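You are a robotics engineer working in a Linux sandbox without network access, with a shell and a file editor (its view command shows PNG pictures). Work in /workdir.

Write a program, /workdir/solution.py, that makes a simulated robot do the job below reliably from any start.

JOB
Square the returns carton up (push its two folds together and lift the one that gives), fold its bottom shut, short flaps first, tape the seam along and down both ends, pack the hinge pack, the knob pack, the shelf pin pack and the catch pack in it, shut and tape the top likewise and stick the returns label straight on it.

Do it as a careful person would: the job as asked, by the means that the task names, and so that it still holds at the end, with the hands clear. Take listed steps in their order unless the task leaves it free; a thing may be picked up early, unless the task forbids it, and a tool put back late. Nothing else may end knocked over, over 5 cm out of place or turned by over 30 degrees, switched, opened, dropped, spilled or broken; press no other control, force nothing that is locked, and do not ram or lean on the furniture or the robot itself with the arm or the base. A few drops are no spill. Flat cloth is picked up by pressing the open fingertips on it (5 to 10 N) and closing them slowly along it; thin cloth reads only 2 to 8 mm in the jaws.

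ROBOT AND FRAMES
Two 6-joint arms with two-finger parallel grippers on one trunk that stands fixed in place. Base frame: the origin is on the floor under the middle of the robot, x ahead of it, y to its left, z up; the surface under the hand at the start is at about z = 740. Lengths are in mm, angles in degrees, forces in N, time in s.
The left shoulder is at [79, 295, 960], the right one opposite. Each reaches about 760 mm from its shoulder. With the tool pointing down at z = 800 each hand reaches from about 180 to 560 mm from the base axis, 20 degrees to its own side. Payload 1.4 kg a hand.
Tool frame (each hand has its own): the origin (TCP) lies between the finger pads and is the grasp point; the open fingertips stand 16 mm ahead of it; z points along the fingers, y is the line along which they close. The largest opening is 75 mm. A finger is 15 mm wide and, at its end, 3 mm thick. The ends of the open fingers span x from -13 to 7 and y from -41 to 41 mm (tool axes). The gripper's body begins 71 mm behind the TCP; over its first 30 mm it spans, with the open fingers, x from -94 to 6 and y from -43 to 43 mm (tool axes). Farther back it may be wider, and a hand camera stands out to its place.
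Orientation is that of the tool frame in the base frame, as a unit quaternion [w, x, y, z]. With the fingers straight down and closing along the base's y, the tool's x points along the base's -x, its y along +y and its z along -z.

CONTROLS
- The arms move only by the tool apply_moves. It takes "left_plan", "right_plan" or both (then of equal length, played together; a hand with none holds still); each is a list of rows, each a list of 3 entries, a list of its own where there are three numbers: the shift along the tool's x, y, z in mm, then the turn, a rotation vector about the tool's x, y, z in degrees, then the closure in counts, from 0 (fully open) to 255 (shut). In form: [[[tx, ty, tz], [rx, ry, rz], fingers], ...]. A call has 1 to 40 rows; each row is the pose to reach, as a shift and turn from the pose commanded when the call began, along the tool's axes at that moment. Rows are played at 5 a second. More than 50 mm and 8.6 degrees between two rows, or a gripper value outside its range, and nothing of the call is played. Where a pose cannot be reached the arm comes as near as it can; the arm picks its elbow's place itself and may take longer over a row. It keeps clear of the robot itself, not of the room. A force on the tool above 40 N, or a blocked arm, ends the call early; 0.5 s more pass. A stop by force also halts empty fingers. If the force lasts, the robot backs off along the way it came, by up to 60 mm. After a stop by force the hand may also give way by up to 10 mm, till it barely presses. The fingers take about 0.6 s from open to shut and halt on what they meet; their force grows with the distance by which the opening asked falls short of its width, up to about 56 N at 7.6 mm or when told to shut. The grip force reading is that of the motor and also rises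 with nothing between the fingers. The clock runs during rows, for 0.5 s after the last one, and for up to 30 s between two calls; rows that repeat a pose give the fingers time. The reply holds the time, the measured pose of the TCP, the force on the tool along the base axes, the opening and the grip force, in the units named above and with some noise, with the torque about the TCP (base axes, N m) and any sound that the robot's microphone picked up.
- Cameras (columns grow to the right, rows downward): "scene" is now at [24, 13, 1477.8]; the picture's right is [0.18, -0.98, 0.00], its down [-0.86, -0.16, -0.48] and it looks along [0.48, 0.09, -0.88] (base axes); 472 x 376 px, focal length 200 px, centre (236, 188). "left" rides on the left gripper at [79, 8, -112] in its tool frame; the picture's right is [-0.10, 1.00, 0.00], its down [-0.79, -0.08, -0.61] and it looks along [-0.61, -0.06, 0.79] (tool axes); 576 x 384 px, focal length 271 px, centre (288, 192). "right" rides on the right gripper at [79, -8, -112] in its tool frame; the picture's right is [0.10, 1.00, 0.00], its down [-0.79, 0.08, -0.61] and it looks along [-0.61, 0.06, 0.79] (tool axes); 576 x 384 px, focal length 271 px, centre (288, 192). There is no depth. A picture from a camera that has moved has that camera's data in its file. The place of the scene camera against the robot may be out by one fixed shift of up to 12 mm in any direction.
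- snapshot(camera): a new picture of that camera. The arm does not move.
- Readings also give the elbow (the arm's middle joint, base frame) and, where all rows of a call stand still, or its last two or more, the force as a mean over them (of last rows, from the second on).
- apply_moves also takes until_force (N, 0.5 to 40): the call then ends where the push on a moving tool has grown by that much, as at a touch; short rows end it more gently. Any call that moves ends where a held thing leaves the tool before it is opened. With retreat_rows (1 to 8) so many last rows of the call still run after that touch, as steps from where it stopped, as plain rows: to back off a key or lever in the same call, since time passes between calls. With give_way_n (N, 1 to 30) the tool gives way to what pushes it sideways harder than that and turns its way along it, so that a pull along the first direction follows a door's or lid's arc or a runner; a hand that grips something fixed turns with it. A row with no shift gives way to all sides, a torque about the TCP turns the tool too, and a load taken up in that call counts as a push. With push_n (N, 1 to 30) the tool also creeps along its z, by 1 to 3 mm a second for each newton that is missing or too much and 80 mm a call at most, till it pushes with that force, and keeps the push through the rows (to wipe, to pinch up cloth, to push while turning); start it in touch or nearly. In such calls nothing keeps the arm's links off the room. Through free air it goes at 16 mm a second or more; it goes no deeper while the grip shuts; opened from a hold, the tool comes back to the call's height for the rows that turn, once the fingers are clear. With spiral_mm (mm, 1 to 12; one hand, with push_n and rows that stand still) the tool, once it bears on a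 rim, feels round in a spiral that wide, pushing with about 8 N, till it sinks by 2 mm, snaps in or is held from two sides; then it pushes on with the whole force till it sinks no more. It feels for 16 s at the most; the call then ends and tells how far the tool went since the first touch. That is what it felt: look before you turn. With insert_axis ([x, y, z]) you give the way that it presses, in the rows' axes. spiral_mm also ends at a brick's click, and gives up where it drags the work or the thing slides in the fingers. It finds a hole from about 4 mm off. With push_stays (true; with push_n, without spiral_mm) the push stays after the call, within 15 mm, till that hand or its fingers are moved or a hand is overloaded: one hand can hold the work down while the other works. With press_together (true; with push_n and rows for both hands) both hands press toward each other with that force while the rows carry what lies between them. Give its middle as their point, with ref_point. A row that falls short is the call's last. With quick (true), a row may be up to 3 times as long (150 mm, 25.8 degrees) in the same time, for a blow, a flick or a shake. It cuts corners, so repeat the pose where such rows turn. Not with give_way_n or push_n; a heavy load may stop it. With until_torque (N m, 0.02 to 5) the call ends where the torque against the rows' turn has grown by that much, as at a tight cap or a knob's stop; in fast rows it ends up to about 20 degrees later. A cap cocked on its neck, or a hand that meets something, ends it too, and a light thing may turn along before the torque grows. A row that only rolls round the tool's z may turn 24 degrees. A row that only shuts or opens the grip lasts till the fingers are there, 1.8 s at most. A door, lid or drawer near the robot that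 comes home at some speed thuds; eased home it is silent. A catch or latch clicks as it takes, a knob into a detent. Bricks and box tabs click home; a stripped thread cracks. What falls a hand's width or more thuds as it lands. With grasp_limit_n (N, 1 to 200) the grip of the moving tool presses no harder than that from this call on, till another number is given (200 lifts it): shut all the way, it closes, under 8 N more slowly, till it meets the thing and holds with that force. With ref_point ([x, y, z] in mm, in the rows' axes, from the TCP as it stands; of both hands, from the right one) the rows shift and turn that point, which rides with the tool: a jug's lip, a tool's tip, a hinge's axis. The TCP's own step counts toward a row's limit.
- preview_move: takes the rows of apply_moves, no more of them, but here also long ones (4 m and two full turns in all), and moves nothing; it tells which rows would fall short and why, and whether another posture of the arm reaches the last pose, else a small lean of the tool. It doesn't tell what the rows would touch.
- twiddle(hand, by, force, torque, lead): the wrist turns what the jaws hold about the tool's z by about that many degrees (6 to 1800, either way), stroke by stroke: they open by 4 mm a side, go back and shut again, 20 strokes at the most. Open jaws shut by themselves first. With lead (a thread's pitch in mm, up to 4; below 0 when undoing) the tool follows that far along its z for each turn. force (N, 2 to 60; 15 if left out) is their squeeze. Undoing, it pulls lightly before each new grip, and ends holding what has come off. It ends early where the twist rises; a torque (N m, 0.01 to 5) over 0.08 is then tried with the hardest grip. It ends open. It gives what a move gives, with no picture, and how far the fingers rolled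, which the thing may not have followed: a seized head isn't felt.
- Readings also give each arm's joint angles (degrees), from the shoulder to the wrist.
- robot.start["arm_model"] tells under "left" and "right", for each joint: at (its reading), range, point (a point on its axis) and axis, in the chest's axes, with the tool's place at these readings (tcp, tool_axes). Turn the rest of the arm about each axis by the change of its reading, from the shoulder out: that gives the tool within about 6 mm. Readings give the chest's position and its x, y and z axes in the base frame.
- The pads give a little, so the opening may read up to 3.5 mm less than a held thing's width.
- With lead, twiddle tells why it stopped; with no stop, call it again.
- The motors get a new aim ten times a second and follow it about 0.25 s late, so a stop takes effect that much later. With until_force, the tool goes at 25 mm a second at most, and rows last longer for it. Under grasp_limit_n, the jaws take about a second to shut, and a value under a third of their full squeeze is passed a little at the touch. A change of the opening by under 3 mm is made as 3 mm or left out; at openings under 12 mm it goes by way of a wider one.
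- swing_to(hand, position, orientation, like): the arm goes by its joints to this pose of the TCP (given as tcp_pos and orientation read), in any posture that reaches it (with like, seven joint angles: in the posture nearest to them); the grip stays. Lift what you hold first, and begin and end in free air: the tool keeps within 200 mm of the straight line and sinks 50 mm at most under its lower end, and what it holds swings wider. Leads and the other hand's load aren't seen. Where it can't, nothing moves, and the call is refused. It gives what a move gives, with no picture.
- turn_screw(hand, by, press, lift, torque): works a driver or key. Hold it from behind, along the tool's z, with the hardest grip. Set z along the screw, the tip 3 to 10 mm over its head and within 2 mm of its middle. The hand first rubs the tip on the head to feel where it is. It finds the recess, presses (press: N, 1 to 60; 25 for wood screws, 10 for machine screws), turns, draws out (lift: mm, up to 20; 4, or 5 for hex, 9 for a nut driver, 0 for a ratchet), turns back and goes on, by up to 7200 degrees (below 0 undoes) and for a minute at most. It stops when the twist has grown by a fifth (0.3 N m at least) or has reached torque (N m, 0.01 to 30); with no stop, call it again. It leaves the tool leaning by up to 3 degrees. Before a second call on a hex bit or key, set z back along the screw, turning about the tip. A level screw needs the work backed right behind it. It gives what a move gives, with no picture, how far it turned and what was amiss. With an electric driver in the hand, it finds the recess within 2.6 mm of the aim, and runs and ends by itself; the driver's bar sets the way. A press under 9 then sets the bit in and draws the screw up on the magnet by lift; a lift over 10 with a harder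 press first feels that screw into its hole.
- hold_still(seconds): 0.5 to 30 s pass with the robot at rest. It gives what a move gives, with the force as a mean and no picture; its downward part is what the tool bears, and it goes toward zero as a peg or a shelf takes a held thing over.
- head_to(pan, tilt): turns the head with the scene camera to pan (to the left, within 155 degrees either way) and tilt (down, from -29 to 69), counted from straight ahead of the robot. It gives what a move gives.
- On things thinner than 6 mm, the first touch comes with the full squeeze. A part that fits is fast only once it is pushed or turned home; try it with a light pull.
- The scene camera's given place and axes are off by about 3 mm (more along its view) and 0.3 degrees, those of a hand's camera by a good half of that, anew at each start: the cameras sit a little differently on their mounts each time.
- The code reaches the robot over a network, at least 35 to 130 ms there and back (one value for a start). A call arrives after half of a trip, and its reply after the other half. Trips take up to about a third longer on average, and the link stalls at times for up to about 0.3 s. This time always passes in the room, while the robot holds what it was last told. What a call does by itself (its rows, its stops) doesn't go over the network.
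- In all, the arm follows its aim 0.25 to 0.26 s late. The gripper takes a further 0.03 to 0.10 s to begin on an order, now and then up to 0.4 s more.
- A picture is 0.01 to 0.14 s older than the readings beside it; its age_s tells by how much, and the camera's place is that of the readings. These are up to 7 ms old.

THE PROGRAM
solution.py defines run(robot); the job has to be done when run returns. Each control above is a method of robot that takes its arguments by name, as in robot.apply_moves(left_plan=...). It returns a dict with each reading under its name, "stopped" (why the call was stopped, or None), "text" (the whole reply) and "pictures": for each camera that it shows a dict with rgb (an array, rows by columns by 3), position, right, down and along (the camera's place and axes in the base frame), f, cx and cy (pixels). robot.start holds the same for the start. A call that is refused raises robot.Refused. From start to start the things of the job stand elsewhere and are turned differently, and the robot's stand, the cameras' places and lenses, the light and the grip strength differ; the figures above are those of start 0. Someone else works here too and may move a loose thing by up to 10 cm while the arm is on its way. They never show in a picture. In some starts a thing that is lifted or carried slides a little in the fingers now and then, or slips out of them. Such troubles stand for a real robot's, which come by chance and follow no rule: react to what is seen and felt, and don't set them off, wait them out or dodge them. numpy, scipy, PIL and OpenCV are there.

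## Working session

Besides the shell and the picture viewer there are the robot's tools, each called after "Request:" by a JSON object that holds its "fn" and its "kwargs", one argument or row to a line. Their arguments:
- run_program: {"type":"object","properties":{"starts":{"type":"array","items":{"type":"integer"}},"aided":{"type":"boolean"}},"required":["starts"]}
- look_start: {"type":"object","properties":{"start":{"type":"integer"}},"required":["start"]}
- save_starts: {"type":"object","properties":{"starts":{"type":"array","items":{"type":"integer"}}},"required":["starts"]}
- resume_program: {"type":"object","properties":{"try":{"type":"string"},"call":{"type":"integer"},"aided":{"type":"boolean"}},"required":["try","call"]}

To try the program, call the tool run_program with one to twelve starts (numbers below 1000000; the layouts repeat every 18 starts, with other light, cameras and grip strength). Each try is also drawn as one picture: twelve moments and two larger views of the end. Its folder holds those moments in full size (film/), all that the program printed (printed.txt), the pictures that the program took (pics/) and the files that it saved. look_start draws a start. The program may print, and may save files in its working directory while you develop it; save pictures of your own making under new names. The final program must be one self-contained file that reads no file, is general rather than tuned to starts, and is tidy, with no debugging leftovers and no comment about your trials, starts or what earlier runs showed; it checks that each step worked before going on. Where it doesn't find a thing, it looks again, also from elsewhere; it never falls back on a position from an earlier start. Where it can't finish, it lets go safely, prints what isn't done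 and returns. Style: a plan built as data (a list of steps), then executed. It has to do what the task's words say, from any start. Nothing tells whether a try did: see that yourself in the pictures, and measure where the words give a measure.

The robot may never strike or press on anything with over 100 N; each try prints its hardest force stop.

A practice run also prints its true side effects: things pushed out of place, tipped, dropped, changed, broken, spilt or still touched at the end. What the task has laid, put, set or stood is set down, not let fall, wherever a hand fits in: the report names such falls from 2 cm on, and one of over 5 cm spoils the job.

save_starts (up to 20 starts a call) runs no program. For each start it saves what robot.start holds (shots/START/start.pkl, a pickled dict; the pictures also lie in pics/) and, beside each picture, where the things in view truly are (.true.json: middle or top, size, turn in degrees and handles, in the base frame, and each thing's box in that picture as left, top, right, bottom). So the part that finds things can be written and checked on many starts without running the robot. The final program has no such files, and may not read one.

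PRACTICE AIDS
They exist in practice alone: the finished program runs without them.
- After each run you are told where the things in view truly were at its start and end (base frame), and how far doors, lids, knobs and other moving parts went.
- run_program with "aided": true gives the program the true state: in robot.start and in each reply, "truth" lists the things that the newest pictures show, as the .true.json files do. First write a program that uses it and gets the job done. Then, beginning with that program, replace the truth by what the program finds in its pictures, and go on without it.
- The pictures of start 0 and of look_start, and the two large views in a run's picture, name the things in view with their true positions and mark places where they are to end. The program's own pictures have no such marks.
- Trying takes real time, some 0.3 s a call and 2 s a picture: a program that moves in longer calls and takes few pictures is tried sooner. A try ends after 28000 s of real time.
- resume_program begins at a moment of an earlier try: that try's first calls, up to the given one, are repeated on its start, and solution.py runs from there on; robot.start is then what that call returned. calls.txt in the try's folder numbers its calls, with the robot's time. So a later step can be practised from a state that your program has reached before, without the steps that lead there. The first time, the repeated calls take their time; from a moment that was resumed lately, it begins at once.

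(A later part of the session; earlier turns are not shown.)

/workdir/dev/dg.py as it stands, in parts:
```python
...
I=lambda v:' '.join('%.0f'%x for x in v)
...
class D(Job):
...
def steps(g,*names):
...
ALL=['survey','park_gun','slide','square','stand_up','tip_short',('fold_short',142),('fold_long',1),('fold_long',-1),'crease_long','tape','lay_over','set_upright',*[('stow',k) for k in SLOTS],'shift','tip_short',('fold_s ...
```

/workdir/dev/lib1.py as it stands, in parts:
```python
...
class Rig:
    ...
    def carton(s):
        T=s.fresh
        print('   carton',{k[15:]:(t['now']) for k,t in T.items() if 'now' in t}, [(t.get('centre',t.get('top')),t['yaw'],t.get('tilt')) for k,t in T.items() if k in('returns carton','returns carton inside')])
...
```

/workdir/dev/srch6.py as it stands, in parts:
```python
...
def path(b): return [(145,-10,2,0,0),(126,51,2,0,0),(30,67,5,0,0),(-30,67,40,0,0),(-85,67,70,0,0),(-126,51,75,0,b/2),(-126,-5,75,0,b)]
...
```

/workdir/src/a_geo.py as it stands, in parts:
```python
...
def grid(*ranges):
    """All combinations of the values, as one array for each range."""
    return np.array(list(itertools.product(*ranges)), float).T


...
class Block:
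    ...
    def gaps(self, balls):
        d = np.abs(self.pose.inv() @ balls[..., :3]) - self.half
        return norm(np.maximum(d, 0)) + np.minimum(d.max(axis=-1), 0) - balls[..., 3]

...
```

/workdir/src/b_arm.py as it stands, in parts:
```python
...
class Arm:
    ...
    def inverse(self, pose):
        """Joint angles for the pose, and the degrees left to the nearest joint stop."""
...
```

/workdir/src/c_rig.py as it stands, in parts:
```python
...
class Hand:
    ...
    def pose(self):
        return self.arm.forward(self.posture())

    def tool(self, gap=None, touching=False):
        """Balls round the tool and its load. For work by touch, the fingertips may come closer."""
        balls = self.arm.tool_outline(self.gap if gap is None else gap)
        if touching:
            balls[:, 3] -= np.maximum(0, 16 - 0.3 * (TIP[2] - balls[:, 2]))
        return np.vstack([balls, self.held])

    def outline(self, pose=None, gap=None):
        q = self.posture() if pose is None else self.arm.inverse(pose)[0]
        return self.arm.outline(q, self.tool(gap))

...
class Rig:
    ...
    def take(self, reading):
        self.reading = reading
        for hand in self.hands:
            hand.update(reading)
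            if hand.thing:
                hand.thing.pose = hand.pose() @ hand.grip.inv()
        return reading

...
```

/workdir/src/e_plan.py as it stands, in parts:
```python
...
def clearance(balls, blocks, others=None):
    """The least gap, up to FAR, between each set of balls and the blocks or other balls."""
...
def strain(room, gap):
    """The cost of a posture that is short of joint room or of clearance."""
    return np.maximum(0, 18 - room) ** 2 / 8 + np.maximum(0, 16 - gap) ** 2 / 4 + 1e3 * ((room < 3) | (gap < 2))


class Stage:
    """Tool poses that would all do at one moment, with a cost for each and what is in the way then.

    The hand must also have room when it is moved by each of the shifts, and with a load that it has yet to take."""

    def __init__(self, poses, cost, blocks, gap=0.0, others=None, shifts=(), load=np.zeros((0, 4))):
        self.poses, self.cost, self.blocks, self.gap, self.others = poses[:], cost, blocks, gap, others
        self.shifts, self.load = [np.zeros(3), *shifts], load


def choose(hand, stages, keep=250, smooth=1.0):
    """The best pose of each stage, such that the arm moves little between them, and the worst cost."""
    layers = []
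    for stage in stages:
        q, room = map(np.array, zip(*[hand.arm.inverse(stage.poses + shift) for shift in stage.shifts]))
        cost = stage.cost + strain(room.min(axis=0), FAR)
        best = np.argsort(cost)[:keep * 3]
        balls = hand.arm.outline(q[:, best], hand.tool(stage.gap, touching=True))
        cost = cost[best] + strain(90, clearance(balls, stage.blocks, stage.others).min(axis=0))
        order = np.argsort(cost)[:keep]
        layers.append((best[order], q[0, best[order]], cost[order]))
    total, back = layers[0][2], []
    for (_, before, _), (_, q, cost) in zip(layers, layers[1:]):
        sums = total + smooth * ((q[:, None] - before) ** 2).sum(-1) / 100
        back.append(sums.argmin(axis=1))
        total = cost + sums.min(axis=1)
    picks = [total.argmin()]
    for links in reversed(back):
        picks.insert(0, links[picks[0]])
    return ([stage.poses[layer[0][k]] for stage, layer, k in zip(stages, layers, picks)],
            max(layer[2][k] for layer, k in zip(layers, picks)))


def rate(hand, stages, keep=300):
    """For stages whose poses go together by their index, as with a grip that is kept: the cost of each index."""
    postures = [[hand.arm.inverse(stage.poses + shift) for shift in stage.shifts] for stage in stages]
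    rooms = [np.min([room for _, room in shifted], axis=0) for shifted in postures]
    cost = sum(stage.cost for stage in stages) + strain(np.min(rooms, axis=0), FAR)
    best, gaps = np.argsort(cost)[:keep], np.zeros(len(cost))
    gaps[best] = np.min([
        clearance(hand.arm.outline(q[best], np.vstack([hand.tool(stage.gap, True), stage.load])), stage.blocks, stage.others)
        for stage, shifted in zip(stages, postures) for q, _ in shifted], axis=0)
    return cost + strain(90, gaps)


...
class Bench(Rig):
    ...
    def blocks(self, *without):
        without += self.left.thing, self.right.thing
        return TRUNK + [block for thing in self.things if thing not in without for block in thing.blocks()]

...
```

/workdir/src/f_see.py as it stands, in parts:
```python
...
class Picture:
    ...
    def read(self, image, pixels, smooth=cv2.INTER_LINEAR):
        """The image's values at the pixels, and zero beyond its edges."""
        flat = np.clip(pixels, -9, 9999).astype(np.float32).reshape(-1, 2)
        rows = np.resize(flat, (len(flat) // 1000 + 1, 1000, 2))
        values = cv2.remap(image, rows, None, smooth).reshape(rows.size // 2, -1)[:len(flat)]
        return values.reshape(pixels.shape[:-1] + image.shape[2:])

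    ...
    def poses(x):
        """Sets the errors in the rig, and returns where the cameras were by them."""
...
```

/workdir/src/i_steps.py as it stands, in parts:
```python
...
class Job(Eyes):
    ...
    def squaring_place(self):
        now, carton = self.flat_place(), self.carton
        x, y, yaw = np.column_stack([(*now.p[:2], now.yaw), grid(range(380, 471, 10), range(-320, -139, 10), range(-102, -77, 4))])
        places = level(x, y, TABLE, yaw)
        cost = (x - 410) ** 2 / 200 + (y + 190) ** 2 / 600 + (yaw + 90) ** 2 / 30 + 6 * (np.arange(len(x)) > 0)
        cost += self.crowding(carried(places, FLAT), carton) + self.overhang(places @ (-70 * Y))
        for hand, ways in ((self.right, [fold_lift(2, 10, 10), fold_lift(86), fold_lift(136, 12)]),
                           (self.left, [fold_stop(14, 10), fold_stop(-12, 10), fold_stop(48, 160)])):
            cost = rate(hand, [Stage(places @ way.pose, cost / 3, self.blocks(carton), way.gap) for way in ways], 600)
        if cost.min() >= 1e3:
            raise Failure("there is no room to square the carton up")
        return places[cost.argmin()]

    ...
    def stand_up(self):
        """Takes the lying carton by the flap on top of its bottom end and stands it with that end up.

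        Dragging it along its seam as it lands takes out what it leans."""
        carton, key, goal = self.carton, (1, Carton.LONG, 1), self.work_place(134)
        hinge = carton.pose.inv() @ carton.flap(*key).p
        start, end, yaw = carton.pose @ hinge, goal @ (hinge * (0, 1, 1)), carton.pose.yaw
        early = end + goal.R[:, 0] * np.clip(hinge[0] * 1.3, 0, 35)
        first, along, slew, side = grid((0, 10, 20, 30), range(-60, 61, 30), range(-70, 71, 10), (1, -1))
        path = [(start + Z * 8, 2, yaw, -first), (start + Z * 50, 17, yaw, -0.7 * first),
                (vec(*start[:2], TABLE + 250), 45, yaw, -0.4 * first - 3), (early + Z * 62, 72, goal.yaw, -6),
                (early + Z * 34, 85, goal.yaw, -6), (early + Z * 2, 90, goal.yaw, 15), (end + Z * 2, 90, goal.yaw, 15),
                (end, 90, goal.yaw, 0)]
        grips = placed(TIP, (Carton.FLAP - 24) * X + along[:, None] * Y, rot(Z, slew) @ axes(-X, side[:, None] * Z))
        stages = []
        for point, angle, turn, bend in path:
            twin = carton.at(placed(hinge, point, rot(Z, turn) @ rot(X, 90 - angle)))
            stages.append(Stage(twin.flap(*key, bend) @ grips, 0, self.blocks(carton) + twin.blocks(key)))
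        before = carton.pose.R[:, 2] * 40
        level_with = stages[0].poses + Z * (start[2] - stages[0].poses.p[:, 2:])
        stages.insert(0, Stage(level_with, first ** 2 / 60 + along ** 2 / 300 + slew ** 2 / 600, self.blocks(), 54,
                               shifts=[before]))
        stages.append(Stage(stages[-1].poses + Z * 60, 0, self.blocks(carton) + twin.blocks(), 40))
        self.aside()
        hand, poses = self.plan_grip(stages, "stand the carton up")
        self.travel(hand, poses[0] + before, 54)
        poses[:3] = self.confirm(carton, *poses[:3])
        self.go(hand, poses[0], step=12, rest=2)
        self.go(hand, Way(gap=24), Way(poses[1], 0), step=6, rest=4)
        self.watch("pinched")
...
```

```bash
cd /workdir; sed -n 361,720p src/i_steps.py
```

```text
        carton, paths = self.carton, self.plan_turn(goal)

        def loose(index, *offs):
            return {hand: [Way(path[index].pose - unit(path[index].push) * off, at=TIP) for off in offs]
                    for hand, path in paths.items()}

        for hand, ways in loose(0, 25).items():
            self.travel(hand, ways[0].pose, paths[hand][0].gap, rest=1)
        change, = self.confirm(carton, Pose())
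        paths = {hand: [way.within(change) for way in path] for hand, path in paths.items()}
        self.move(loose(0, 10), rest=2)
        self.move({hand: loose(0, 0)[hand] + path[:1] for hand, path in paths.items()}, step=6, rest=2)
        self.watch("squeezed")
        for k in range(1, 7):
            self.move({hand: path[k:k + 1] for hand, path in paths.items()}, step=10, turn=5, rest=1)
            self.watch(f"turn{k}")
        self.move(loose(-1, 0, 25), step=8, rest=1)
        carton.pose = change @ goal

    def lay_over(self):
        self.turn(level(420, -180, TABLE + 84, -86) @ Pose(R=rot(X, -90)))
        self.look(self.carton)

    def set_upright(self):
        self.turn(level(385, -230, TABLE + 55, -88) @ Pose(R=rot(X, -180)))
        self.carton.flip()
        self.look(self.carton)

    def shift(self):
        """Both hands pinch a short flap and move the packed carton to where it can be shut."""
        carton, goal = self.carton, self.work_place(55)
        frames = [carton.pose, carton.pose + Z * 14, carton.pose.toward(goal, 0.5) + Z * 14, goal + Z * 14, goal]
        bend, slew, face = grid((0, -12, -24), range(-80, 81, 10), (1, -1))
        grips = placed(TIP, (Carton.FLAP - 26) * X, rot(Z, slew) @ axes(-X, face[:, None] * Z))
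        paths = {}
        for hand in self.hands:
            key = 1, Carton.SHORT, hand.arm.side
            stages = [Stage(twin.flap(*key, bend) @ grips, bend ** 2 / 200 + slew ** 2 / 2000,
                            self.blocks(carton) + twin.blocks(key), 40 * loose, shifts=[Z * 45] * loose)
                      for twin, loose in zip(map(carton.at, frames), (1, 0, 0, 0, 1))]
            paths[hand] = self.plan_grip(stages, "move the carton", [hand])[1]
        for hand, path in paths.items():
            self.travel(hand, path[0] + Z * 45, 50, rest=1)
        for path, pose in zip(paths.values(), self.confirm(carton, *[path[0] for path in paths.values()])):
            path[0] = pose
        self.move({hand: path[:1] for hand, path in paths.items()}, step=10, rest=2)
        self.move({hand: [Way(gap=0)] for hand in paths}, rest=4)
        self.watch("pinched")
        self.move({hand: [Way(pose, push=4 * Z) for pose in path[1:4]] for hand, path in paths.items()}, step=8, rest=2)
        self.watch("lifted")
        self.move({hand: path[4:] for hand, path in paths.items()}, step=5, rest=2)
        self.move({hand: [Way(gap=30)] for hand in paths}, rest=3)
        self.move({hand: [path[4] + Z * 45] for hand, path in paths.items()}, step=12, rest=1)
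        carton.pose = goal
        self.look(carton)
        if max(carton.pose.distance(goal)) > 20:
            raise Failure("the carton has not come along")

    # ------------------------------------------------------------ packing

    def pack_grips(self, pack, pose):
        """The right hand's two poses on a pack that lies so, which suit its place in the carton."""
        length, _, height = pack.size
        end, lean = SLOTS[pack.name][2:4]
        return pose @ Pose(R=rot(Z, (0, 180))) @ Pose((end * (length / 2 - 14), 0, height / 2 - 3),
                                                      rot(Z, 180) @ DOWN @ rot(Y, lean))

    def takes(self, pack, places):
        """The cost for the right hand of taking the pack from each of the places, in each of its two grips."""
        grips = self.pack_grips(pack, places[:, None])
        stage = Stage(Pose(grips.p.reshape(-1, 3), grips[:].R.reshape(-1, 3, 3)), 0, self.blocks(pack),
                      min(75, pack.width + 28), shifts=[Z * 60])
        return stage.poses, rate(self.right, [stage], 3000)

    def bring(self, pack):
        """The left hand sets the pack down where the right hand can take it."""
        blocks, gap = self.blocks(pack), min(75, pack.width + 28)
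        x, y, yaw = grid(range(300, 461, 20), range(-80, 81, 20), range(-90, 90, 15))
        places = level(x, y, pack.pose.p[2], yaw)
        cost = 4 * self.takes(pack, places)[1].reshape(-1, 2).min(axis=1) + (x - 380) ** 2 / 3000
        cost += self.crowding(carried(places, pack.at(Pose()).balls() + (0, 0, 0, 16)), pack) + self.overhang(places.p - 30 * X)
        index, turn, end, along, lean = grid(np.argsort(cost)[:40], (0, 180), (0, 180), (-12, 0, 12), range(-30, 46, 15))
        index = index.astype(int)
        grips = Pose(along[:, None] * X + Z * (pack.size[2] / 2 - 6), rot(Z, end) @ DOWN @ rot(Y, -lean))
        places = places[index] @ Pose(R=rot(Z, turn))
        stages = [Stage(pack.pose @ grips, cost[index] + lean ** 2 / 400 + along ** 2 / 100, blocks, gap, shifts=[Z * 60]),
                  Stage(places @ grips, 0, blocks, gap, shifts=[Z * 55])]
        hand, (start, end) = self.plan_grip(stages, f"fetch the {pack.name}", [self.left])
        place = end @ start.inv() @ pack.pose
        self.aside(self.right)
        self.pick(hand, pack, start)
        self.put(hand, place)
        self.look(pack)

    def stow(self, name):
        hand, pack, carton = self.right, self.packs[name], self.carton
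        if self.takes(pack, pack.pose[None])[1].min() > 25:
            self.bring(pack)
        self.aside(self.left)
        poses, cost = self.takes(pack, pack.pose[None])
        if max(self.pick(hand, pack, poses[cost.argmin()])) > 10:
            raise Failure(f"the {name} has slipped")
        upright = Pose((-8, 0, 175), rot(Z, 180) @ DOWN @ rot(Y, 8))
        self.travel(hand, carton.pose @ upright)
        self.check_grip(hand)
        self.confirm(carton)
        x, y, _, _, tilt = SLOTS[name]
        _, width, height = pack.size
        low = height / 2 * cosd(tilt) + width / 2 * abs(sind(tilt))
        end = self.pack_grips(pack, Pose((x, y, low - 47), rot(X, tilt)))[0]
        slope = Z - Y * 0.7 * sind(tilt)
        path = [upright, upright.toward(end + slope * 100, 0.55), end + slope * 60, end + Z * 20, end]
        self.release(hand, [carton.pose @ pose for pose in path])
        pack.pose = carton.pose @ Pose((x, y + 0.25 * tilt, height / 2 - 47))
        self.glance(pack)
        self.things.remove(pack)

    # ------------------------------------------------------------ folding flaps

    def flap_path(self, hand, kind, side, angles, back, contact, beside=None):
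        """Waypoints for the shut fingers as they fold a flap of the upper end through the angles."""
        carton, stages, forces = self.carton, [], []
        beyond = Block(carton.pose @ Pose((-hand.arm.side * (205, 250)[kind], 0, 300)), (400, 900, 400))
        for k, angle in enumerate(angles):
            twin = carton.at(carton.pose)
            twin.fold(kind, max(angle, carton.angles[1, kind, side]))
            poses, cost, force = contact(twin.flap(1, kind, side, angle), angle)
            others = beside and self.other(hand).outline(beside[k].pose, 0)
            stages.append(Stage(poses, cost, self.blocks(carton) + twin.blocks() + [beyond] * (not beside), 0, others,
                                shifts=[Z * 35] * (angle == back)))
            forces.append(force * (k > 1))
        return [Way(pose, 0, force, TIP) for pose, force in zip(self.plan(hand, stages, "fold the flaps"), forces)]

    def stroke(self, kind, angles, back, contact, rest):
        """Both hands push a pair of flaps through the angles, come back to one of them, and lift off."""
        side = (-1, 1)[kind]
        first = self.flap_path(self.left, kind, side, angles, back, contact)
        paths = {self.left: first, self.right: self.flap_path(self.right, kind, -side, angles, back, contact, first)}
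        self.both_to({hand: path[0].pose for hand, path in paths.items()})
        change, = self.confirm(self.carton, Pose())
        paths = {hand: [way.within(change) for way in path] for hand, path in paths.items()}
        for k in range(1, len(angles)):
            self.move({hand: path[k:k + 1] for hand, path in paths.items()}, step=10, rest=1)
            self.watch(angles[k])
        k = angles.index(back)
        self.move({hand: [Way(way.pose, at=TIP) for way in path[:k - 1:-1]] + [path[k].pose + Z * 35]
                   for hand, path in paths.items()}, step=10, rest=1)
        self.carton.fold(kind, rest)
        self.look(self.carton)

    def both_to(self, poses):
        if clearance(self.left.outline(poses[self.left], 0), [], self.right.outline()) < 25:
            self.aside(self.right)
        for hand, pose in poses.items():
            self.travel(hand, pose, 0, rest=1)

    def tip_short(self):
        self.stroke(Carton.SHORT, (-20, 0, 22, 44, 66), 22, wedge, 30)

    def fold_short(self, over):
        self.stroke(Carton.SHORT, (12, 33, 55, 80, 100, 118, over), 80, press, rest_angle(over))

    def straddle(self, hand, kind, spots, twin, others=None):
        """The pose in which the open fingertips hold a pair of flaps down, best at the first of the spots."""
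        carton = self.carton
        index, lean, slew, flip = grid(range(len(spots)), range(-70, 71, 5), (-10, -5, 0, 5, 10), (1, -1))
        R = rot(Z, slew + 90 * kind - 90) @ rot(Y, lean) @ axes(-Z, flip[:, None] * Y)
        top = np.column_stack([np.array(spots)[index.astype(int)], np.full(len(index), (51, 55)[kind])])
        poses = carton.pose @ touching(top, Z, R)
        blocks = self.blocks(carton) + twin.blocks(*[(1, k, side) for k in {0, kind} for side in (1, -1)])
        stage = Stage(poses, index + slew ** 2 / 20 + lean ** 2 / 400, blocks, 75, others, shifts=[Z * (45, 70)[kind]])
        return self.plan(hand, [stage], "hold the flaps down")[0]

    def plan_swing(self, side, angles, hands=None, others=None):
        """A hand and its poses that pinch a long flap and turn it through the angles and back to its rest."""
        carton, key = self.carton, (1, Carton.LONG, side)
        out, along, slew, face = grid((48, 58), (-84, -60, -30, 0, 30, 60, 84), range(-110, 111, 10), (1, -1))
        grips = placed(TIP, out[:, None] * X + along[:, None] * Y, rot(Z, slew) @ axes(-X, face[:, None] * Z))
        blocks = self.blocks(carton) + carton.blocks(key)
        stages = []
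        for k, angle in enumerate([*angles, rest_angle(angles[-1])]):
            poses, loose = carton.flap(*key, angle) @ grips, k in (0, len(angles))
            open_end = np.minimum((Carton.FLAP - out) / np.maximum(cosd(slew), 0.01),
                                  (108 - along * np.sign(slew)) / np.maximum(np.abs(sind(slew)), 0.01))
            stages.append(Stage(poses, (open_end - 24) ** 2 / 200, blocks, (4, 36)[loose], others if k < 3 else None,
                                shifts=[-50 * poses.R[..., 2]] * loose))
        return self.plan_grip(stages, "fold a long flap", hands)

    def fold_long(self, side):
        """Pinches a long flap and folds it in. For the first, the other hand holds the short flaps down."""
        carton, holder, key = self.carton, self.right, (1, Carton.LONG, side)
        angles = (carton.angles[key], 22, 45, 60, 74)
        if side == 1:
            twin = carton.at(carton.pose)
            twin.angles[key] = 45
            hold = self.straddle(holder, Carton.SHORT, [(0, y) for y in (-10, 0, -20, 10, -30, 20)], twin)
            hand, poses = self.plan_swing(side, angles, [self.left], holder.outline(hold, 75))
            self.aside(hand)
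            self.travel(holder, hold + Z * 45, 75)
            hold, *poses = self.confirm(carton, hold, *poses)
            self.go(holder, hold - Z * 10, step=10, rest=2)
            self.watch("held")
        else:
            hand, poses = self.plan_swing(side, angles)
            self.aside(self.other(hand))
        self.travel(hand, poses[0] @ Pose(-50 * Z), 40)
        if side != 1:
            poses = self.confirm(carton, *poses)
        self.go(hand, poses[0], step=12, rest=2)
        self.go(hand, Way(gap=0), rest=4)
        self.watch("pinched")
        self.go(hand, *poses[1:3], step=8, turn=5, rest=2)
        self.watch(45)
        if side == 1:
            self.go(holder, hold + Z * 35, step=15)
            self.aside(holder)
        self.go(hand, *poses[3:5], step=8, turn=5, rest=2)
        self.watch(74)
        self.go(hand, poses[3], poses[5], step=10, rest=1)
        self.go(hand, Way(gap=36), rest=3)
        self.go(hand, poses[5] @ Pose(-50 * Z), step=15, rest=1)
        carton.angles[key] = rest_angle(angles[-1])
        carton.fold(Carton.SHORT, 85)
        self.look(carton)

    def crease_long(self):
        self.stroke(Carton.LONG, (8, 32, 52, 72, 91), 52, press, 50)

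    # ------------------------------------------------------------ taping

    def gun_at(self, *station):
        return self.carton.pose @ at_roller(*station[:3]) @ self.right.grip

    def roll(self, *stations, **options):
        """Runs the roller through stations (s, z, tilt, push along the seam, push up)."""
        at = self.right.grip.inv() @ Gun.ROLLER
        ways = [Way(self.gun_at(s, z, tilt), 0, self.carton.pose.R @ vec(along, 0, up), at)
                for s, z, tilt, along, up in stations]
        self.go(self.right, *ways, **{"step": 9, "turn": 4, "rest": 1, **options})

    def swept(self, *stations):
        return np.vstack([self.right.outline(self.gun_at(*station)) for station in stations])

    def pin(self, hand, spots, others):
        """The pose in which the shut fingers bear down on one of the spots on the shut carton."""
        R = ATTITUDES[slant(ATTITUDES, Z) < 42]
        index, spot = grid(range(len(R)), range(len(spots))).astype(int)
        top = np.column_stack([spots, np.full(len(spots), 55)])
        stage = Stage(self.carton.pose @ touching(top[spot], Z, R[index]), slant(R[index], Z) ** 2 / 600,
                      self.blocks(), 0, others, shifts=[Z * 25])
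        return self.plan(hand, [stage], "hold the carton", keep=600)[0]

    def tape(self):
        left, right, carton, gun = self.left, self.right, self.carton, self.gun
        if max(self.pick(right, gun, gun.pose @ WORK_GRIP)) > 8:
            raise Failure("the tape gun has slipped")
        twin = carton.at(carton.pose)
        twin.fold(Carton.LONG, 90)
        hold = self.straddle(left, Carton.LONG, [(x, 0) for x in (-70, -60, -80, -50)], twin, self.swept((30, 67, 3)))
        self.travel(left, hold + Z * 70, 75)
        hold, = self.confirm(carton, hold)
        self.go(left, hold + Z * 40, Way(hold + Z * 15, push=-8 * Z, at=TIP), Way(hold, push=-18 * Z, at=TIP),
                step=8, rest=2)
        carton.fold(Carton.LONG, 90)
        self.travel(right, self.gun_at(165, -14, 3))
        self.glance(carton)
        self.check_grip(right)
        self.roll((140, -14, 3, 0, 0), (126, -14, 3, -7, 0), rest=2)
        self.roll((126, 50, 3, -7, 0), (122, 65, 3, -6, 0), (110, 66, 3, -2, -1), (98, 66, 3, 0, -8), (40, 66, 3, 0, -9))
        self.watch("top")
        self.go(left, Way(hold), hold + Z * 50, step=12)
        self.aside(left)
        self.roll((-10, 64, 30, 0, -9), (-50, 63, 60, 0, -8), (-80, 63, 84, 0, -8))
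        self.watch("tilted")
        last = [(-106, 63, 85, 1, -8), (-121, 60, 85, 4, -4), (-126, 46, 85, 7, -1), (-126, -20, 85, 7, 0)]
        pin = self.pin(left, grid((-40, -5, 30), (-40, 0)).T, self.swept((-80, 67, 84), *last))
        self.travel(left, pin + Z * 25, 0)
        self.go(left, pin, Way(pin, push=-16 * Z, at=TIP), step=8, rest=1)
        self.watch("pinned")
        self.roll(*last, rest=2)
        self.watch("down")
        self.roll((-130, -14, 85, 0, 0))
        self.go(left, Way(pin), pin + Z * 25, step=12)
        self.aside(left)
        self.roll((-140, -14, 55, 0, 0), (-175, 10, 40, 0, 0), (-175, 100, 30, 0, 0), step=15, turn=6)
        self.watch("cut")
        self.put(right, gun.rest)
        self.look(carton)

    # ------------------------------------------------------------ the label

    def label_holds(self, grip):
        """The left hand's poses as it lays the label on the near half of the top, far end first, and backs off."""
        place = self.carton.pose @ Pose((0, -41, 55), rot(Z, -90))
        stations = ((40, 25, 0, 30), (40, 25, 0, 0), (25, 27, 0, 0), (12, 30, 0, 0), (4, 30, 0, 0), (4, 30, 26, 4),
                    (4, 30, 60, 45))
        return [place @ Pose((0, 57 - 100 * cosd(chord) - back, 100 * sind(chord) + up), rot(X, -tilt)) @ grip
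                for chord, tilt, back, up in stations]

    def take_label(self):
        hand, label = self.left, self.feeder.pose @ Feeder.LABEL.pose
        tilt, slew, face = grid((15, 20, 25, 30), range(-60, 61, 10), (1, -1))
        grips, back = placed(TIP, (0, 0, 0), rot(Z, slew) @ axes(Y, face[:, None] * Z)), -label.R[:, 1]
        start = label @ Pose((0, -43, 0), rot(X, -tilt)) @ grips
        stages = [Stage(start, tilt / 10 + slew ** 2 / 200, self.blocks(self.feeder), 30, shifts=[back * 40, Z * 80])]
        stages += [Stage(poses, 0, self.blocks(self.carton)) for poses in self.label_holds(grips)]
        _, (start, *holds) = self.plan_grip(stages, "take the label", [hand])
        self.travel(hand, start + back * 40, 30)
        start, label = self.confirm(self.feeder, start, label)
        self.go(hand, start, step=8, rest=2)
        self.go(hand, Way(gap=0), rest=4)
        self.go(hand, start + Z * 10 + back * 5, start + Z * 35 + back * 20, start + Z * 80 + back * 30, step=7, rest=1)
        hand.held = carried(start.inv() @ label, box((0, 0, -25), (76, 114, 50)).balls(30))
        return holds

    def stick_label(self):
        left, right, carton = self.left, self.right, self.carton
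        holds = self.take_label()
        self.travel(left, holds[0], without=[carton])
        holds = self.confirm(carton, *holds)
        self.go(left, *holds[1:5], step=5, rest=2)
        left.let_go()
        pin = self.pin(right, [(12, -41)], left.outline())
        self.travel(right, pin + Z * 25, 0)
        self.go(right, pin, Way(pin, push=-14 * Z, at=TIP), step=8, rest=1)
        self.go(left, Way(gap=12), rest=3)
        self.go(left, holds[5], step=4, rest=2)
        self.go(left, holds[6], step=10)
        self.watch("freed")
        self.aside(left)
        self.go(right, Way(pin), pin + Z * 14, step=10)
        for along in (26, -12, -50):
            spot = pin + carton.pose.R[:, 0] * along
            self.go(right, spot + Z * 14, spot, Way(spot, push=-12 * Z, at=TIP), step=8, rest=2)
            self.go(right, Way(spot), spot + Z * 14, step=10)
        self.go(right, spot + Z * 40)

    def viewpoint(self, hand, target, toward, distances=(220, 260, 300)):
        """A pose from which the hand's camera sees the target, looking about in the given direction."""
        ray = ATTITUDES @ SIGHT
        off = np.degrees(np.arccos(np.clip(ray @ unit(toward), -1, 1)))
        index, distance = grid(np.flatnonzero(off < 35), distances)
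        index = index.astype(int)
        poses = placed(CAMERA, target - ray[index] * distance[:, None], ATTITUDES[index])
        stage = Stage(poses, off[index] ** 2 / 40 + (distance - distances[0]) / 20, self.blocks(), hand.aim.gap,
                      self.other(hand).outline(), shifts=[-20 * ray[index]])
        return self.plan(hand, [stage], "look")[0]

    def watch(self, tag):
        pass
```

```bash
cd /workdir; cat dev/dg.py
```

```text
# debugging layer over the tidy sources
import sys,pickle,os,time,glob,builtins,zlib
sys.path.insert(0,'/workdir/src')
import importlib
for _m in sorted(glob.glob('/workdir/src/?_*.py')): _last=importlib.import_module(os.path.basename(_m)[:-3]); globals().update({k:v for k,v in vars(_last).items() if not k.startswith('__')})
DRY=os.environ.get('DRY')
def log(*a,**k):
    with open('log.txt','a') as f: builtins.print(*a,file=f)
if not DRY: print=log
np.set_printoptions(precision=1,suppress=True,linewidth=220)
cv2.setNumThreads(1)
I=lambda v:' '.join('%.0f'%x for x in v)
TRUE={'carton':'returns carton','tape gun':'red tape gun','leaflet':'carton leaflet'}
TB={0:(540,-148),1:(495,-248),2:(537,-197),3:(539,-254),4:(632,-204),5:(547,-153),6:(634,-202),7:(543,-250),8:(588,-95),9:(536,-202),10:(502,-100),11:(546,-99),12:(536,-101),13:(547,-101),14:(583,-96),15:(584,-201),16:(540,-253),17:(546,-205)}
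class Spy:
    def __init__(s,robot):
        s.r=robot; s.start=robot.start; s.Refused=robot.Refused; s.n=0; s.truth={}; s.fresh={}; s.note(robot.start,0)
    def note(s,r,snap):
        if not snap: s.fresh={}
        if r.get('truth') is not None and (snap or not s.truth): s.fresh.update({t['name']:t for t in r['truth']}); s.truth.update(s.fresh)
    def __getattr__(s,name):
        def f(**kw):
            r=getattr(s.r,name)(**kw)
            if name!='preview_move': s.n+=1
            if name=='snapshot' and 'heard' in r.get('text',''): print('    (between calls)',[l for l in r['text'].split('\n') if 'heard' in l])
            s.note(r,name=='snapshot'); return r
        return f
def slim(p):
    q=copy.copy(p); q.hand=None
    for k in('edges','wide_edges','halved'): vars(q).pop(k,None)
    return q
def true_carton(T,old,gauge):
    """the carton by the truth, in the convention nearest to the old one"""
    W={k.split()[2]:t for k,t in T.items() if k.endswith('wall')}; out=[]
    for k,t in W.items():
        c,z=vec(*t['centre']),unit(vec(*t['axis'])); e=unit(vec(*t['pivot'])-c); a=180-t['now'] if k=='back' else t['now']
        if k=='back': u=e; d=rot(z,a)@u; n=np.cross(z,u); m=c-80*d-2*n
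        else: d=e if k=='left' else -e; u=rot(z,-a)@d; sg=1 if k=='left' else -1; m=c+sg*110*u+sg*2*np.cross(d,z)
        out.append((m,u,z,d))
    if not out: return None
    m,x,z,d=np.mean(out,axis=0); x0,z0=x,z
    z=z*np.sign(z@old.pose.R[:,2]+1e-6); x=x*np.sign(x@old.pose.R[:,0]+1e-6)
    P=Pose(m,axes(z,np.cross(z,x))); c=old.at(gauge@P); d=d*np.sign(d@P.R[:,1]); c.lean=atan2d(d@P.R[:,0],d@P.R[:,1])
    for k,t in T.items():
        if k.endswith('flap'):
            w=k.split(); end=(1 if w[3]=='bottom' else -1)*int(np.sign(z@z0)); kind=int(w[2] in('front','back'))
            side=(1 if w[2] in('right','back') else -1)*int(np.sign(np.cross(z0,x0)@P.R[:,1]) if kind else np.sign(x0@x))
            c.angles[end,kind,side]=t['now']
    return c
class D(Job):
    verbose=False; mem={}; gauge=Pose(); watching=False; cheat=True; looks_=0
    def __init__(s,robot):
        super().__init__(Spy(robot)); s.t0=time.time()
    SKIP=('robot','reading','t0','mem','verbose','watching','cheat')
    def keep(s):
        if DRY: return
        s.mem[s.robot.n]=zlib.compress(pickle.dumps((s.robot.truth,{k:v for k,v in s.__dict__.items() if k not in s.SKIP})))
        with open('states.pk','ab') as f: pickle.dump((s.robot.n,s.mem[s.robot.n]),f)
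    def mark(s,n):
        if DRY: return print('=',n,end=' ') if n not in('slide','stand_up','shift','park_gun') else print('=',n,I(s.carton.pose.p if n!='park_gun' else s.gun.pose.p),I([(s.carton if n!='park_gun' else s.gun).pose.yaw]),end=' ')
        s.keep(); print(f'== {n} at call {s.robot.n}, clock {s.reading["clock"]:.0f}, real {time.time()-s.t0:.0f}, cpu {time.process_time():.0f}')
    def resume(s,run,call):
        with open(glob.glob(f'/workdir/runs/{run}*/states.pk')[0],'rb') as f:
            while f.peek(1):
                k,v=pickle.load(f)
                if k<=call: s.mem[k]=v
        if not DRY:
            with open('states.pk','wb') as f:
                for kv in s.mem.items(): pickle.dump(kv,f)
        T,rest=pickle.loads(zlib.decompress(s.mem[max(s.mem)])); s.robot.n=call; s.robot.truth=T; s.__dict__.update(rest)
        for h in s.hands:
            if DRY: s.robot.r.set(h)
            else: h.update(s.reading)
        return s
    def play(s,rows,options):
        for hand,ws in rows.items():
            m=min(hand.arm.inverse(w.pose)[1] for w in ws)
            if m<2: print('  !! room',hand.name,round(m,1))
        try: super().play(rows,options)
        except Failure:
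            for hand in rows: s.show(hand)
            print('    STOP',s.robot.n,(s.reading['stopped'] or s.reading['text'])[:300]); s.keep(); raise
        if s.verbose:
            for hand in rows: s.show(hand)
        known=('clock','left_','right_','chest','head pan','left joints','right joints','stopped','stops so far')
        ex=[l for l in s.reading['text'].split('\n') if l and not l.startswith(known)]
        if ex: print('    TEXT',s.robot.n,ex)
        s.keep()
    def plan(s,hand,stages,what,**o):
        poses,cost=choose(hand,stages,**o)
        if cost>LOUD:
            r=[hand.arm.inverse(p) for p in poses]
            c=[clearance(hand.arm.outline(q,hand.tool(st.gap,True)),st.blocks,st.others) for (q,_),st in zip(r,stages)]
            print(f'  plan {hand.name[0]} {what}: cost {cost:.0f} room {I([x[1] for x in r])} clear {I(c)}')
        if cost>=1e3: raise Failure(f"the {hand.name} hand has no room to {what}")
        return poses
    def plan_grip(s,stages,what,hands=None):
        cost,hand=min(((rate(hand,stages),hand) for hand in hands or s.hands),key=lambda o:o[0].min()); i=cost.argmin()
        if cost[i]>LOUD:
            al=[((st.poses+sh)[i],st) for st in stages for sh in st.shifts]
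            r=[hand.arm.inverse(p) for p,st in al]
            c=[clearance(hand.arm.outline(q,hand.tool(st.gap,True)),st.blocks,st.others) for (q,_),(_,st) in zip(r,al)]
            print(f'  grip {hand.name[0]} {what}: cost {cost[i]:.0f} room {I([x[1] for x in r])} clear {I(c)}')
        if cost[i]>=1e3: raise Failure(f"no hand has room to {what}")
        return hand,[st.poses[i] for st in stages]
    def show(s,hand):
        p=hand.pose(); a=hand.aim.pose
        print(f"[{s.robot.n}] {hand.name[0]} p={I(p.p)} e={I(p.p-a.p)}|{I(rotvec(p.R@a.R.T))} F={I(hand.force)} g={hand.gap:.0f}/{hand.squeeze:.0f} q={I(hand.q)}")
    def snap(s,c,name):
        if not DRY: p=s.picture(c); cv2.imwrite(name+'.png',p.rgb[:,:,::-1]); pickle.dump(slim(p),open(name+'.pkl','wb'))
    def true(s,th,T=None):
        T=s.robot.fresh if T is None else T
        if th.name=='carton': return true_carton(T,th,s.gauge)
        t=T.get(TRUE.get(th.name,th.name))
        if t and 'centre' in t:
            tw=th.at(s.gauge@level(*t['centre'],t['yaw'])); tw.tilt=t.get('tilt')
            if th.turn==90 and tw.pose.R[:,0]@th.pose.R[:,0]<0: tw.pose=tw.pose@Pose(R=rot(Z,180))
            return tw
    def tell(s,th,tr):
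        o=f'{th.name[:6]} {I(th.pose.p)} y{th.pose.yaw:.0f}'
        up=lambda c:[c.lean,*list(c.angles.values())[:4]]
        if th.name=='carton': o+=' ['+I(up(th))+']'
        if tr:
            o+=f' ERR {I(th.pose.p-tr.pose.p)}|{I(rotvec(th.pose.R@tr.pose.R.T))}'+(f' tilt{tr.tilt}' if getattr(tr,'tilt',0) else '')
            if th.name=='carton': o+=' ['+I(np.subtract(up(th),up(tr)))+']'
        return o
    def accept(s,thing,found,share,pictures):
        tr=s.true(found) if s.things and hasattr(s,'surveyed') else None
        if hasattr(s,'surveyed'):
            with open(f'look{s.robot.n}.pk','wb') as f: pickle.dump(dict(thing=thing,found=found,true=tr,pictures=[slim(p) for p in pictures[-3:]],screens=s.screens(thing),T=s.robot.fresh),f)
            print(f'   look {s.robot.n} {"".join(p.camera[0] for p in pictures)} {share:.2f}',s.tell(found,tr),'moved',I(thing.pose.distance(found.pose)))
        if s.cheat and tr and thing.name=='carton':
            if max(found.pose.distance(tr.pose))>5 or abs(found.lean-tr.lean)>5 or share<=thing.sure: print('      (truth used)'); found=tr; share=1
        return super().accept(thing,found,share,pictures)
    def survey(s):
        if DRY:
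            T=s.robot.truth; s.things=[s.table,s.carton,s.leaflet,s.feeder,s.gun,*s.packs.values()]; s.table.pose=level(*TB[s.robot.r.n],740,0)
            for th in s.things[1:]:
                t=T[TRUE.get(th.name,th.name)]; th.pose=level(*t['centre'],t['yaw'])
            s.carton.pose=s.carton.pose@Pose((80,0,4.5),rot(X,90)); s.aside(); return
        super().survey(); s.surveyed=True
        E=[(th.pose.p,tr.pose.p) for th in s.things[3:] for tr in [s.true(th,s.robot.truth)] if tr]
        if E:
            a,b=np.array(E).transpose(1,0,2); w=np.array([1,3,.5,.5,.5,.5])[:len(a)]; ca,cb=w@a/w.sum(),w@b/w.sum(); da,db=(a-ca)[:,:2],(b-cb)[:,:2]
            yaw=atan2d(w@(db[:,0]*da[:,1]-db[:,1]*da[:,0]),w@(da*db).sum(1)); s.gauge=Pose(ca*(1,1,0),rot(Z,yaw))@Pose(-cb*(1,1,0))
            print('  gauge',I((ca-cb)),'%.1f'%yaw,'errs',' '.join('%.0f'%norm(th.pose.p-tr.pose.p) for th in s.things[1:] for tr in [s.true(th,s.robot.truth)] if tr))
    def look(s,thing): return Pose() if DRY else super().look(thing)
    def glance(s,thing): return True if DRY else super().glance(thing)
    def check_grip(s,hand):
        if DRY: return 0,0
        r=super().check_grip(hand); print('      slip',I(r),'gap %.1f/%.0f'%(hand.gap,hand.squeeze)); return r
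    def watch(s,tag):
        if DRY or not s.watching: return
        s.robot.snapshot(camera='scene'); c=s.true(s.carton)
        print('   ##',s.robot.n,tag,c and s.tell(c,None),c and 'z '+I(c.pose.R[:,2]*100),'F',I(s.left.force),'|',I(s.right.force))
    def pick(s,hand,thing,pose):
        if DRY: s.robot.r.width[hand.name]=thing.width-2
        r=super().pick(hand,thing,pose)
        if DRY: s.robot.r.width[hand.name]=0
        return r
LOUD=int(os.environ.get('LOUD',30))
def away(g): g.robot.head_to(pan=150,tilt=-20)
def steps(g,*names):
    for n in names:
        n=(n,) if isinstance(n,str) else n
        for k in range(4):
            try: getattr(g,n[0])(*n[1:]); break
            except Moved as e: print('  MOVED',e)
            except Failure as e: print('  FAILED',n[0],e); return False
        g.mark(' '.join(map(str,n)))
    return True
ALL=['survey','park_gun','slide','square','stand_up','tip_short',('fold_short',142),('fold_long',1),('fold_long',-1),'crease_long','tape','lay_over','set_upright',*[('stow',k) for k in SLOTS],'shift','tip_short',('fold_short',134),('fold_long',1),('fold_long',-1),'crease_long','tape','stick_label','return_gun']
```

```bash
cd /workdir; mkdir -p bak/c10; cp src/*.py dev/dg.py bak/c10/; time ./dr 5; cat > /tmp/t1.py <<'E'
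import sys,os,runpy
os.environ['DRY']='1'; sys.path[:0]=['/workdir/dev','/workdir']
from dg import *
import importlib.machinery
dr=importlib.machinery.SourceFileLoader('dr','/workdir/dr').load_module()
g=D(dr.Dry(5)); steps(g,*ALL[:4])
def pg(stages,what,hands=None):
    for hand in g.hands:
        cost=rate(hand,stages); i=cost.argmin()
        for st in stages:
            q,r=hand.arm.inverse(st.poses[i]); b=hand.arm.outline(q,hand.tool(st.gap,True))
            gs=[(bl.gaps(b).min(),k,bl.gaps(b).argmin()) for k,bl in enumerate(st.blocks)]
            print(hand.name,cost[i],round(r),min(gs),len(st.blocks),len(b),b[min(gs)[2]])
    raise Failure
g.plan_grip=pg
steps(g,'stand_up')
E
python3 /tmp/t1.py
```

```text
#### layout 5
= survey = park_gun 320 -720 769 10 = slide 400 -200 746 -90 = square   grip l stand the carton up: cost 1112 room 15 12 22 29 49 34 26 35 35 29 20 clear -1 1 18 8 3 -1 -1 -1 -1 -1 40
  FAILED stand_up no hand has room to stand the carton up
106.39999999999999
= survey = park_gun 320 -720 769 10 = slide 400 -200 746 -90 = square left 1111.8136386528322 15 (np.float64(-0.9865452366639023), 9, np.int64(112)) 29 190 [278.3 -22.3 884.5  -0.7]
left 1111.8136386528322 22 (np.float64(18.05143616479051), 22, np.int64(123)) 28 190 [277.  -16.2 927.1   0. ]
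left 1111.8136386528322 29 (np.float64(7.524185379327026), 22, np.int64(123)) 28 190 [278.7 -16.2 976.3   0. ]
left 1111.8136386528322 49 (np.float64(3.0415912496355997), 22, np.int64(113)) 28 190 [ 295.9  -22.3 1034.5   -0.7]
left 1111.8136386528322 34 (np.float64(-0.9865452366636074), 22, np.int64(113)) 28 190 [ 487.2  -18.3 1047.1   -0.7]
left 1111.8136386528322 26 (np.float64(-0.9865452366635683), 22, np.int64(113)) 28 190 [ 501.1  -18.3 1025.5   -0.7]
left 1111.8136386528322 35 (np.float64(-0.9865452366636287), 22, np.int64(113)) 28 190 [484.2 -18.3 985.2  -0.7]
left 1111.8136386528322 35 (np.float64(-0.9865452366636287), 22, np.int64(113)) 28 190 [484.2 -18.3 985.2  -0.7]
left 1111.8136386528322 29 (np.float64(-0.9865452366636536), 22, np.int64(113)) 28 190 [500.  -18.3 991.1  -0.7]
left 1111.8136386528322 20 (np.float64(47.55886328017013), 23, np.int64(112)) 29 190 [ 502.   -18.3 1051.1   -0.7]
right 1292.5063353155715 14 (np.float64(-15.012840123634465), 8, np.int64(164)) 29 190 [ 297.8 -262.4  903.1   30. ]
right 1292.5063353155715 14 (np.float64(-8.220395526718136), 21, np.int64(148)) 28 190 [ 302.8 -244.2  898.     8. ]
right 1292.5063353155715 14 (np.float64(-8.220395526718221), 21, np.int64(148)) 28 190 [ 301.4 -244.2  944.7    8. ]
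right 1292.5063353155715 16 (np.float64(-8.220395526718221), 21, np.int64(148)) 28 190 [ 300.5 -244.2  996.6    8. ]
right 1292.5063353155715 18 (np.float64(-10.55236478001715), 21, np.int64(164)) 28 190 [ 509.9 -258.4 1045.7   30. ]
right 1292.5063353155715 10 (np.float64(-10.552364780017076), 21, np.int64(164)) 28 190 [ 523.  -258.4 1019.    30. ]
right 1292.5063353155715 18 (np.float64(-15.590326721901334), 21, np.int64(164)) 28 190 [ 507.  -258.4  985.    30. ]
right 1292.5063353155715 18 (np.float64(-15.590326721901334), 21, np.int64(164)) 28 190 [ 507.  -258.4  985.    30. ]
right 1292.5063353155715 18 (np.float64(-13.980053558717685), 21, np.int64(164)) 28 190 [ 522.  -258.4  985.    30. ]
right 1292.5063353155715 5 (np.float64(-4.597181463442752), 21, np.int64(144)) 29 190 [ 485.  -247.4  996.3    8. ]
  FAILED stand_up 
real	0m17.263s
user	0m16.802s
sys	0m0.397s
```

```bash
cd /workdir; sed -i 's/def rate(hand, stages, keep=300):/def rate(hand, stages, keep=600):/' src/e_plan.py; sed -i 's/range(-60, 61, 30), range(-70, 71, 10), (1, -1))/range(-60, 61, 20), range(-70, 71, 10), (1, -1))/' src/i_steps.py; time ./dr 5; grep -n "def stand_up" -A32 bak/*/?_steps.py 2>/dev/null | head -5; ls bak
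```

```text
#### layout 5
= survey = park_gun 320 -720 769 10 = slide 400 -200 746 -90 = square   grip l stand the carton up: cost 1108 room 17 14 26 33 51 35 23 37 37 31 16 clear -2 1 16 5 -0 -2 -2 -2 -2 -2 40
  FAILED stand_up no hand has room to stand the carton up
106.39999999999999
286:    def stand_up(self):
287-        """Takes the lying carton by the flap on top of its bottom end and stands it with that end up.
288-
289-        Dragging it along its seam as it lands takes out what it leans."""
290-        carton, key, goal = self.carton, (1, Carton.LONG, 1), self.work_place(134)
c10
real	0m18.371s
user	0m18.159s
sys	0m0.351s
```

```bash
cd /workdir; cat > /tmp/t1.py <<'E'
import sys,os,runpy
os.environ['DRY']='1'; sys.path[:0]=['/workdir/dev','/workdir']
from dg import *
import importlib.machinery
dr=importlib.machinery.SourceFileLoader('dr','/workdir/dr').load_module()
g=D(dr.Dry(5)); steps(g,*ALL[:4])
print(g.carton.pose.p, g.carton.pose.R)
def pg(stages,what,hands=None):
    first, along, slew, side = grid((0, 10, 20, 30), range(-60, 61, 20), range(-70, 71, 10), (1, -1))
    for hand in g.hands[:1]:
        R=[];C=[]
        for st in stages:
          for sh in st.shifts:
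            q,r=hand.arm.inverse(st.poses+sh); b=hand.arm.outline(q,hand.tool(st.gap,True))
            R.append(r); C.append(clearance(b,st.blocks))
        R=np.array(R);C=np.array(C)
        for i in np.argsort(-np.minimum(R.min(0),C.min(0)))[:14]: print(first[i],along[i],slew[i],side[i],I(R[:,i]),'|',I(C[:,i]))
    raise Failure
g.plan_grip=pg
steps(g,'stand_up')
E
python3 /tmp/t1.py
```

```text
= survey = park_gun 320 -720 769 10 = slide 400 -200 746 -90 = square [ 400. -134.  824.] [[ 0.  0. -1.]
 [-1.  0. -0.]
 [ 0.  1.  0.]]
30.0 -60.0 -70.0 1.0 15 12 22 29 49 34 26 35 35 29 20 | -1 1 18 8 3 -1 -1 -1 -1 -1 40
30.0 -40.0 -70.0 1.0 17 14 26 33 51 35 23 37 37 31 16 | -2 1 16 5 -0 -2 -2 -2 -2 -2 40
30.0 0.0 -70.0 1.0 21 18 32 40 58 29 12 40 40 24 2 | -5 1 28 22 21 18 18 14 14 18 29
30.0 -20.0 -70.0 1.0 19 16 30 36 55 33 18 38 38 29 10 | -5 1 20 13 12 7 7 -6 -6 5 40
20.0 0.0 -70.0 1.0 12 9 20 37 55 29 12 40 40 24 2 | -1 -8 22 21 21 18 18 14 14 18 29
20.0 -60.0 -70.0 1.0 4 1 15 25 46 34 26 35 35 29 20 | -1 -8 6 2 -1 -1 -1 -1 -1 -1 40
20.0 -40.0 -70.0 1.0 6 4 16 29 49 35 23 37 37 31 16 | -0 -8 3 -0 -1 -2 -2 -2 -2 -2 40
20.0 -20.0 -70.0 1.0 9 6 18 33 52 33 18 38 38 29 10 | -1 -8 13 11 10 7 7 -6 -6 5 40
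20.0 -60.0 -50.0 -1.0 10 7 10 4 -10 -5 -7 -4 -4 -6 -6 | 3 7 13 7 4 3 3 -2 -2 3 33
20.0 -40.0 -50.0 -1.0 9 7 9 3 -12 -7 -9 -6 -6 -9 -9 | 2 7 2 2 2 2 2 2 2 2 25
30.0 -60.0 -50.0 -1.0 3 0 3 -1 -12 -5 -7 -4 -4 -6 -6 | 3 17 21 14 8 3 3 -2 -2 3 33
20.0 -60.0 -60.0 -1.0 4 -1 11 5 -10 -9 -12 -8 -8 -12 -12 | -1 -8 9 3 -1 -1 -1 -1 -1 -1 21
30.0 -60.0 -60.0 -1.0 4 2 4 0 -13 -9 -12 -8 -8 -12 -12 | -1 7 16 10 4 -1 -1 -1 -1 -1 21
10.0 -40.0 -50.0 -1.0 -0 -4 7 8 -10 -7 -9 -6 -6 -9 -9 | -11 -13 2 2 2 2 2 2 2 2 25
  FAILED stand_up 
```

```bash
cd /workdir; grep -l "stand" runs/*/log.txt | tail -5; f=$(grep -l "stand" runs/*/log.txt | tail -1); grep -n "stand" -B22 -A3 $f | cut -c1-170 | tail -60; ls $(dirname $f) | head -20
```

```text
runs/053_start5/log.txt
runs/054_start5/log.txt
runs/055_start5/log.txt
runs/056_start5/log.txt
runs/065_start5/log.txt
1:  grip l stand the carton up: cost 71 room 26 21 28 36 60 30 13 48 52 33 14 clear 8 3 28 19 17 16 16 7 7 14 40 z0 4 -9 -3 y0 5 -0 8 q 60 17 149 -61 85 -63 .. 31 44 43 4
2:  grip r stand the carton up: cost 1322 room -5 -11 2 16 37 5 -25 22 28 4 -27 clear 10 2 40 38 36 30 30 22 22 27 40 z0 4 9 -3 y0 -5 0 -8 q 20 -15 180 -55 49 -75 .. 6 57
3-   ## 55 pinched mid 397 -108 833 yaw -91 z -99 1 12 dz -0 lw 84.4 F -0 1 -2 | 1 -1 0 bb=-22
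4-   ## 57 up mid 432 -141 894 yaw -85 z -18 -2 98 dz -1 lw 84.2 F -4 2 -2 | 1 -0 0 bb=-9
5-   ## 59 down mid 413 -137 874 yaw -85 z 0 0 100 dz 0 lw 81.1 F 4 -2 5 | 0 -0 -0 bb=14
calls.txt
film
film.png
log.txt
pics
printed.txt
solution.py
states.pk
```

```bash
cd /workdir; python3 - <<'E'
import re
p='src/e_plan.py'; s=open(p).read()
s=s.replace('''    The hand must also have room when it is moved by each of the shifts, and with a load that it has yet to take."""

    def __init__(self, poses, cost, blocks, gap=0.0, others=None, shifts=(), load=np.zeros((0, 4))):
        self.poses, self.cost, self.blocks, self.gap, self.others = poses[:], cost, blocks, gap, others
        self.shifts, self.load = [np.zeros(3), *shifts], load
''','''    The hand must also have room when it is moved by each of the shifts, and with a load that it has yet to take.
    It may come nearer by leeway where what is in the way gives."""

    def __init__(self, poses, cost, blocks, gap=0.0, others=None, shifts=(), load=np.zeros((0, 4)), leeway=0):
        self.poses, self.cost, self.blocks, self.gap, self.others = poses[:], cost, blocks, gap, others
        self.shifts, self.load, self.leeway = [np.zeros(3), *shifts], load, leeway

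    def clearance(self, hand, q):
        balls = hand.arm.outline(q, np.vstack([hand.tool(self.gap, touching=True), self.load]))
        return clearance(balls, self.blocks, self.others) + self.leeway
''')
s=s.replace('''        balls = hand.arm.outline(q[:, best], hand.tool(stage.gap, touching=True))
        cost = cost[best] + strain(90, clearance(balls, stage.blocks, stage.others).min(axis=0))
''','''        cost = cost[best] + strain(90, stage.clearance(hand, q[:, best]).min(axis=0))
''')
s=s.replace('''    gaps[best] = np.min([
        clearance(hand.arm.outline(q[best], np.vstack([hand.tool(stage.gap, True), stage.load])), stage.blocks, stage.others)
        for stage, shifted in zip(stages, postures) for q, _ in shifted], axis=0)
''','''    gaps[best] = np.min([stage.clearance(hand, q[best]) for stage, shifted in zip(stages, postures) for q, _ in shifted], axis=0)
''')
open(p,'w').write(s)
p='src/i_steps.py'; s=open(p).read()
s=s.replace("self.blocks(carton) + twin.blocks(key)))\n        before","self.blocks(carton) + twin.blocks(key), leeway=8))\n        before")
s=s.replace("shifts=[before]))","shifts=[before], leeway=8))")
s=s.replace("(y + 190) ** 2 / 600","(y + 180) ** 2 / 400")
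open(p,'w').write(s)
p='dev/dg.py'; s=open(p).read()
s=s.replace("c=[clearance(hand.arm.outline(q,hand.tool(st.gap,True)),st.blocks,st.others) for (q,_),st in zip(r,stages)]","c=[st.clearance(hand,q) for (q,_),st in zip(r,stages)]")
s=s.replace("c=[clearance(hand.arm.outline(q,hand.tool(st.gap,True)),st.blocks,st.others) for (q,_),(_,st) in zip(r,al)]","c=[st.clearance(hand,q) for (q,_),(_,st) in zip(r,al)]")
open(p,'w').write(s)
E
time ./dr 5
```

```text
#### layout 5
= survey = park_gun 320 -720 769 10 = slide 400 -200 746 -90 = square   grip l stand the carton up: cost 54 room 17 14 26 33 51 35 23 37 37 31 16 clear 6 9 24 13 8 6 6 6 6 6 40
= stand_up 440 -130 874 -90 = tip_short   plan l fold the flaps: cost 42 room 53 54 55 42 45 49 48 clear 36 16 16 16 16 15 6
= fold_short 142 = fold_long 1 = fold_long -1 = crease_long = tape = lay_over = set_upright = stow hinge pack = stow knob pack = stow shelf pin pack = stow catch pack   FAILED shift no free way for the left hand
602.2
real	1m2.736s
user	1m2.430s
sys	0m0.490s
```

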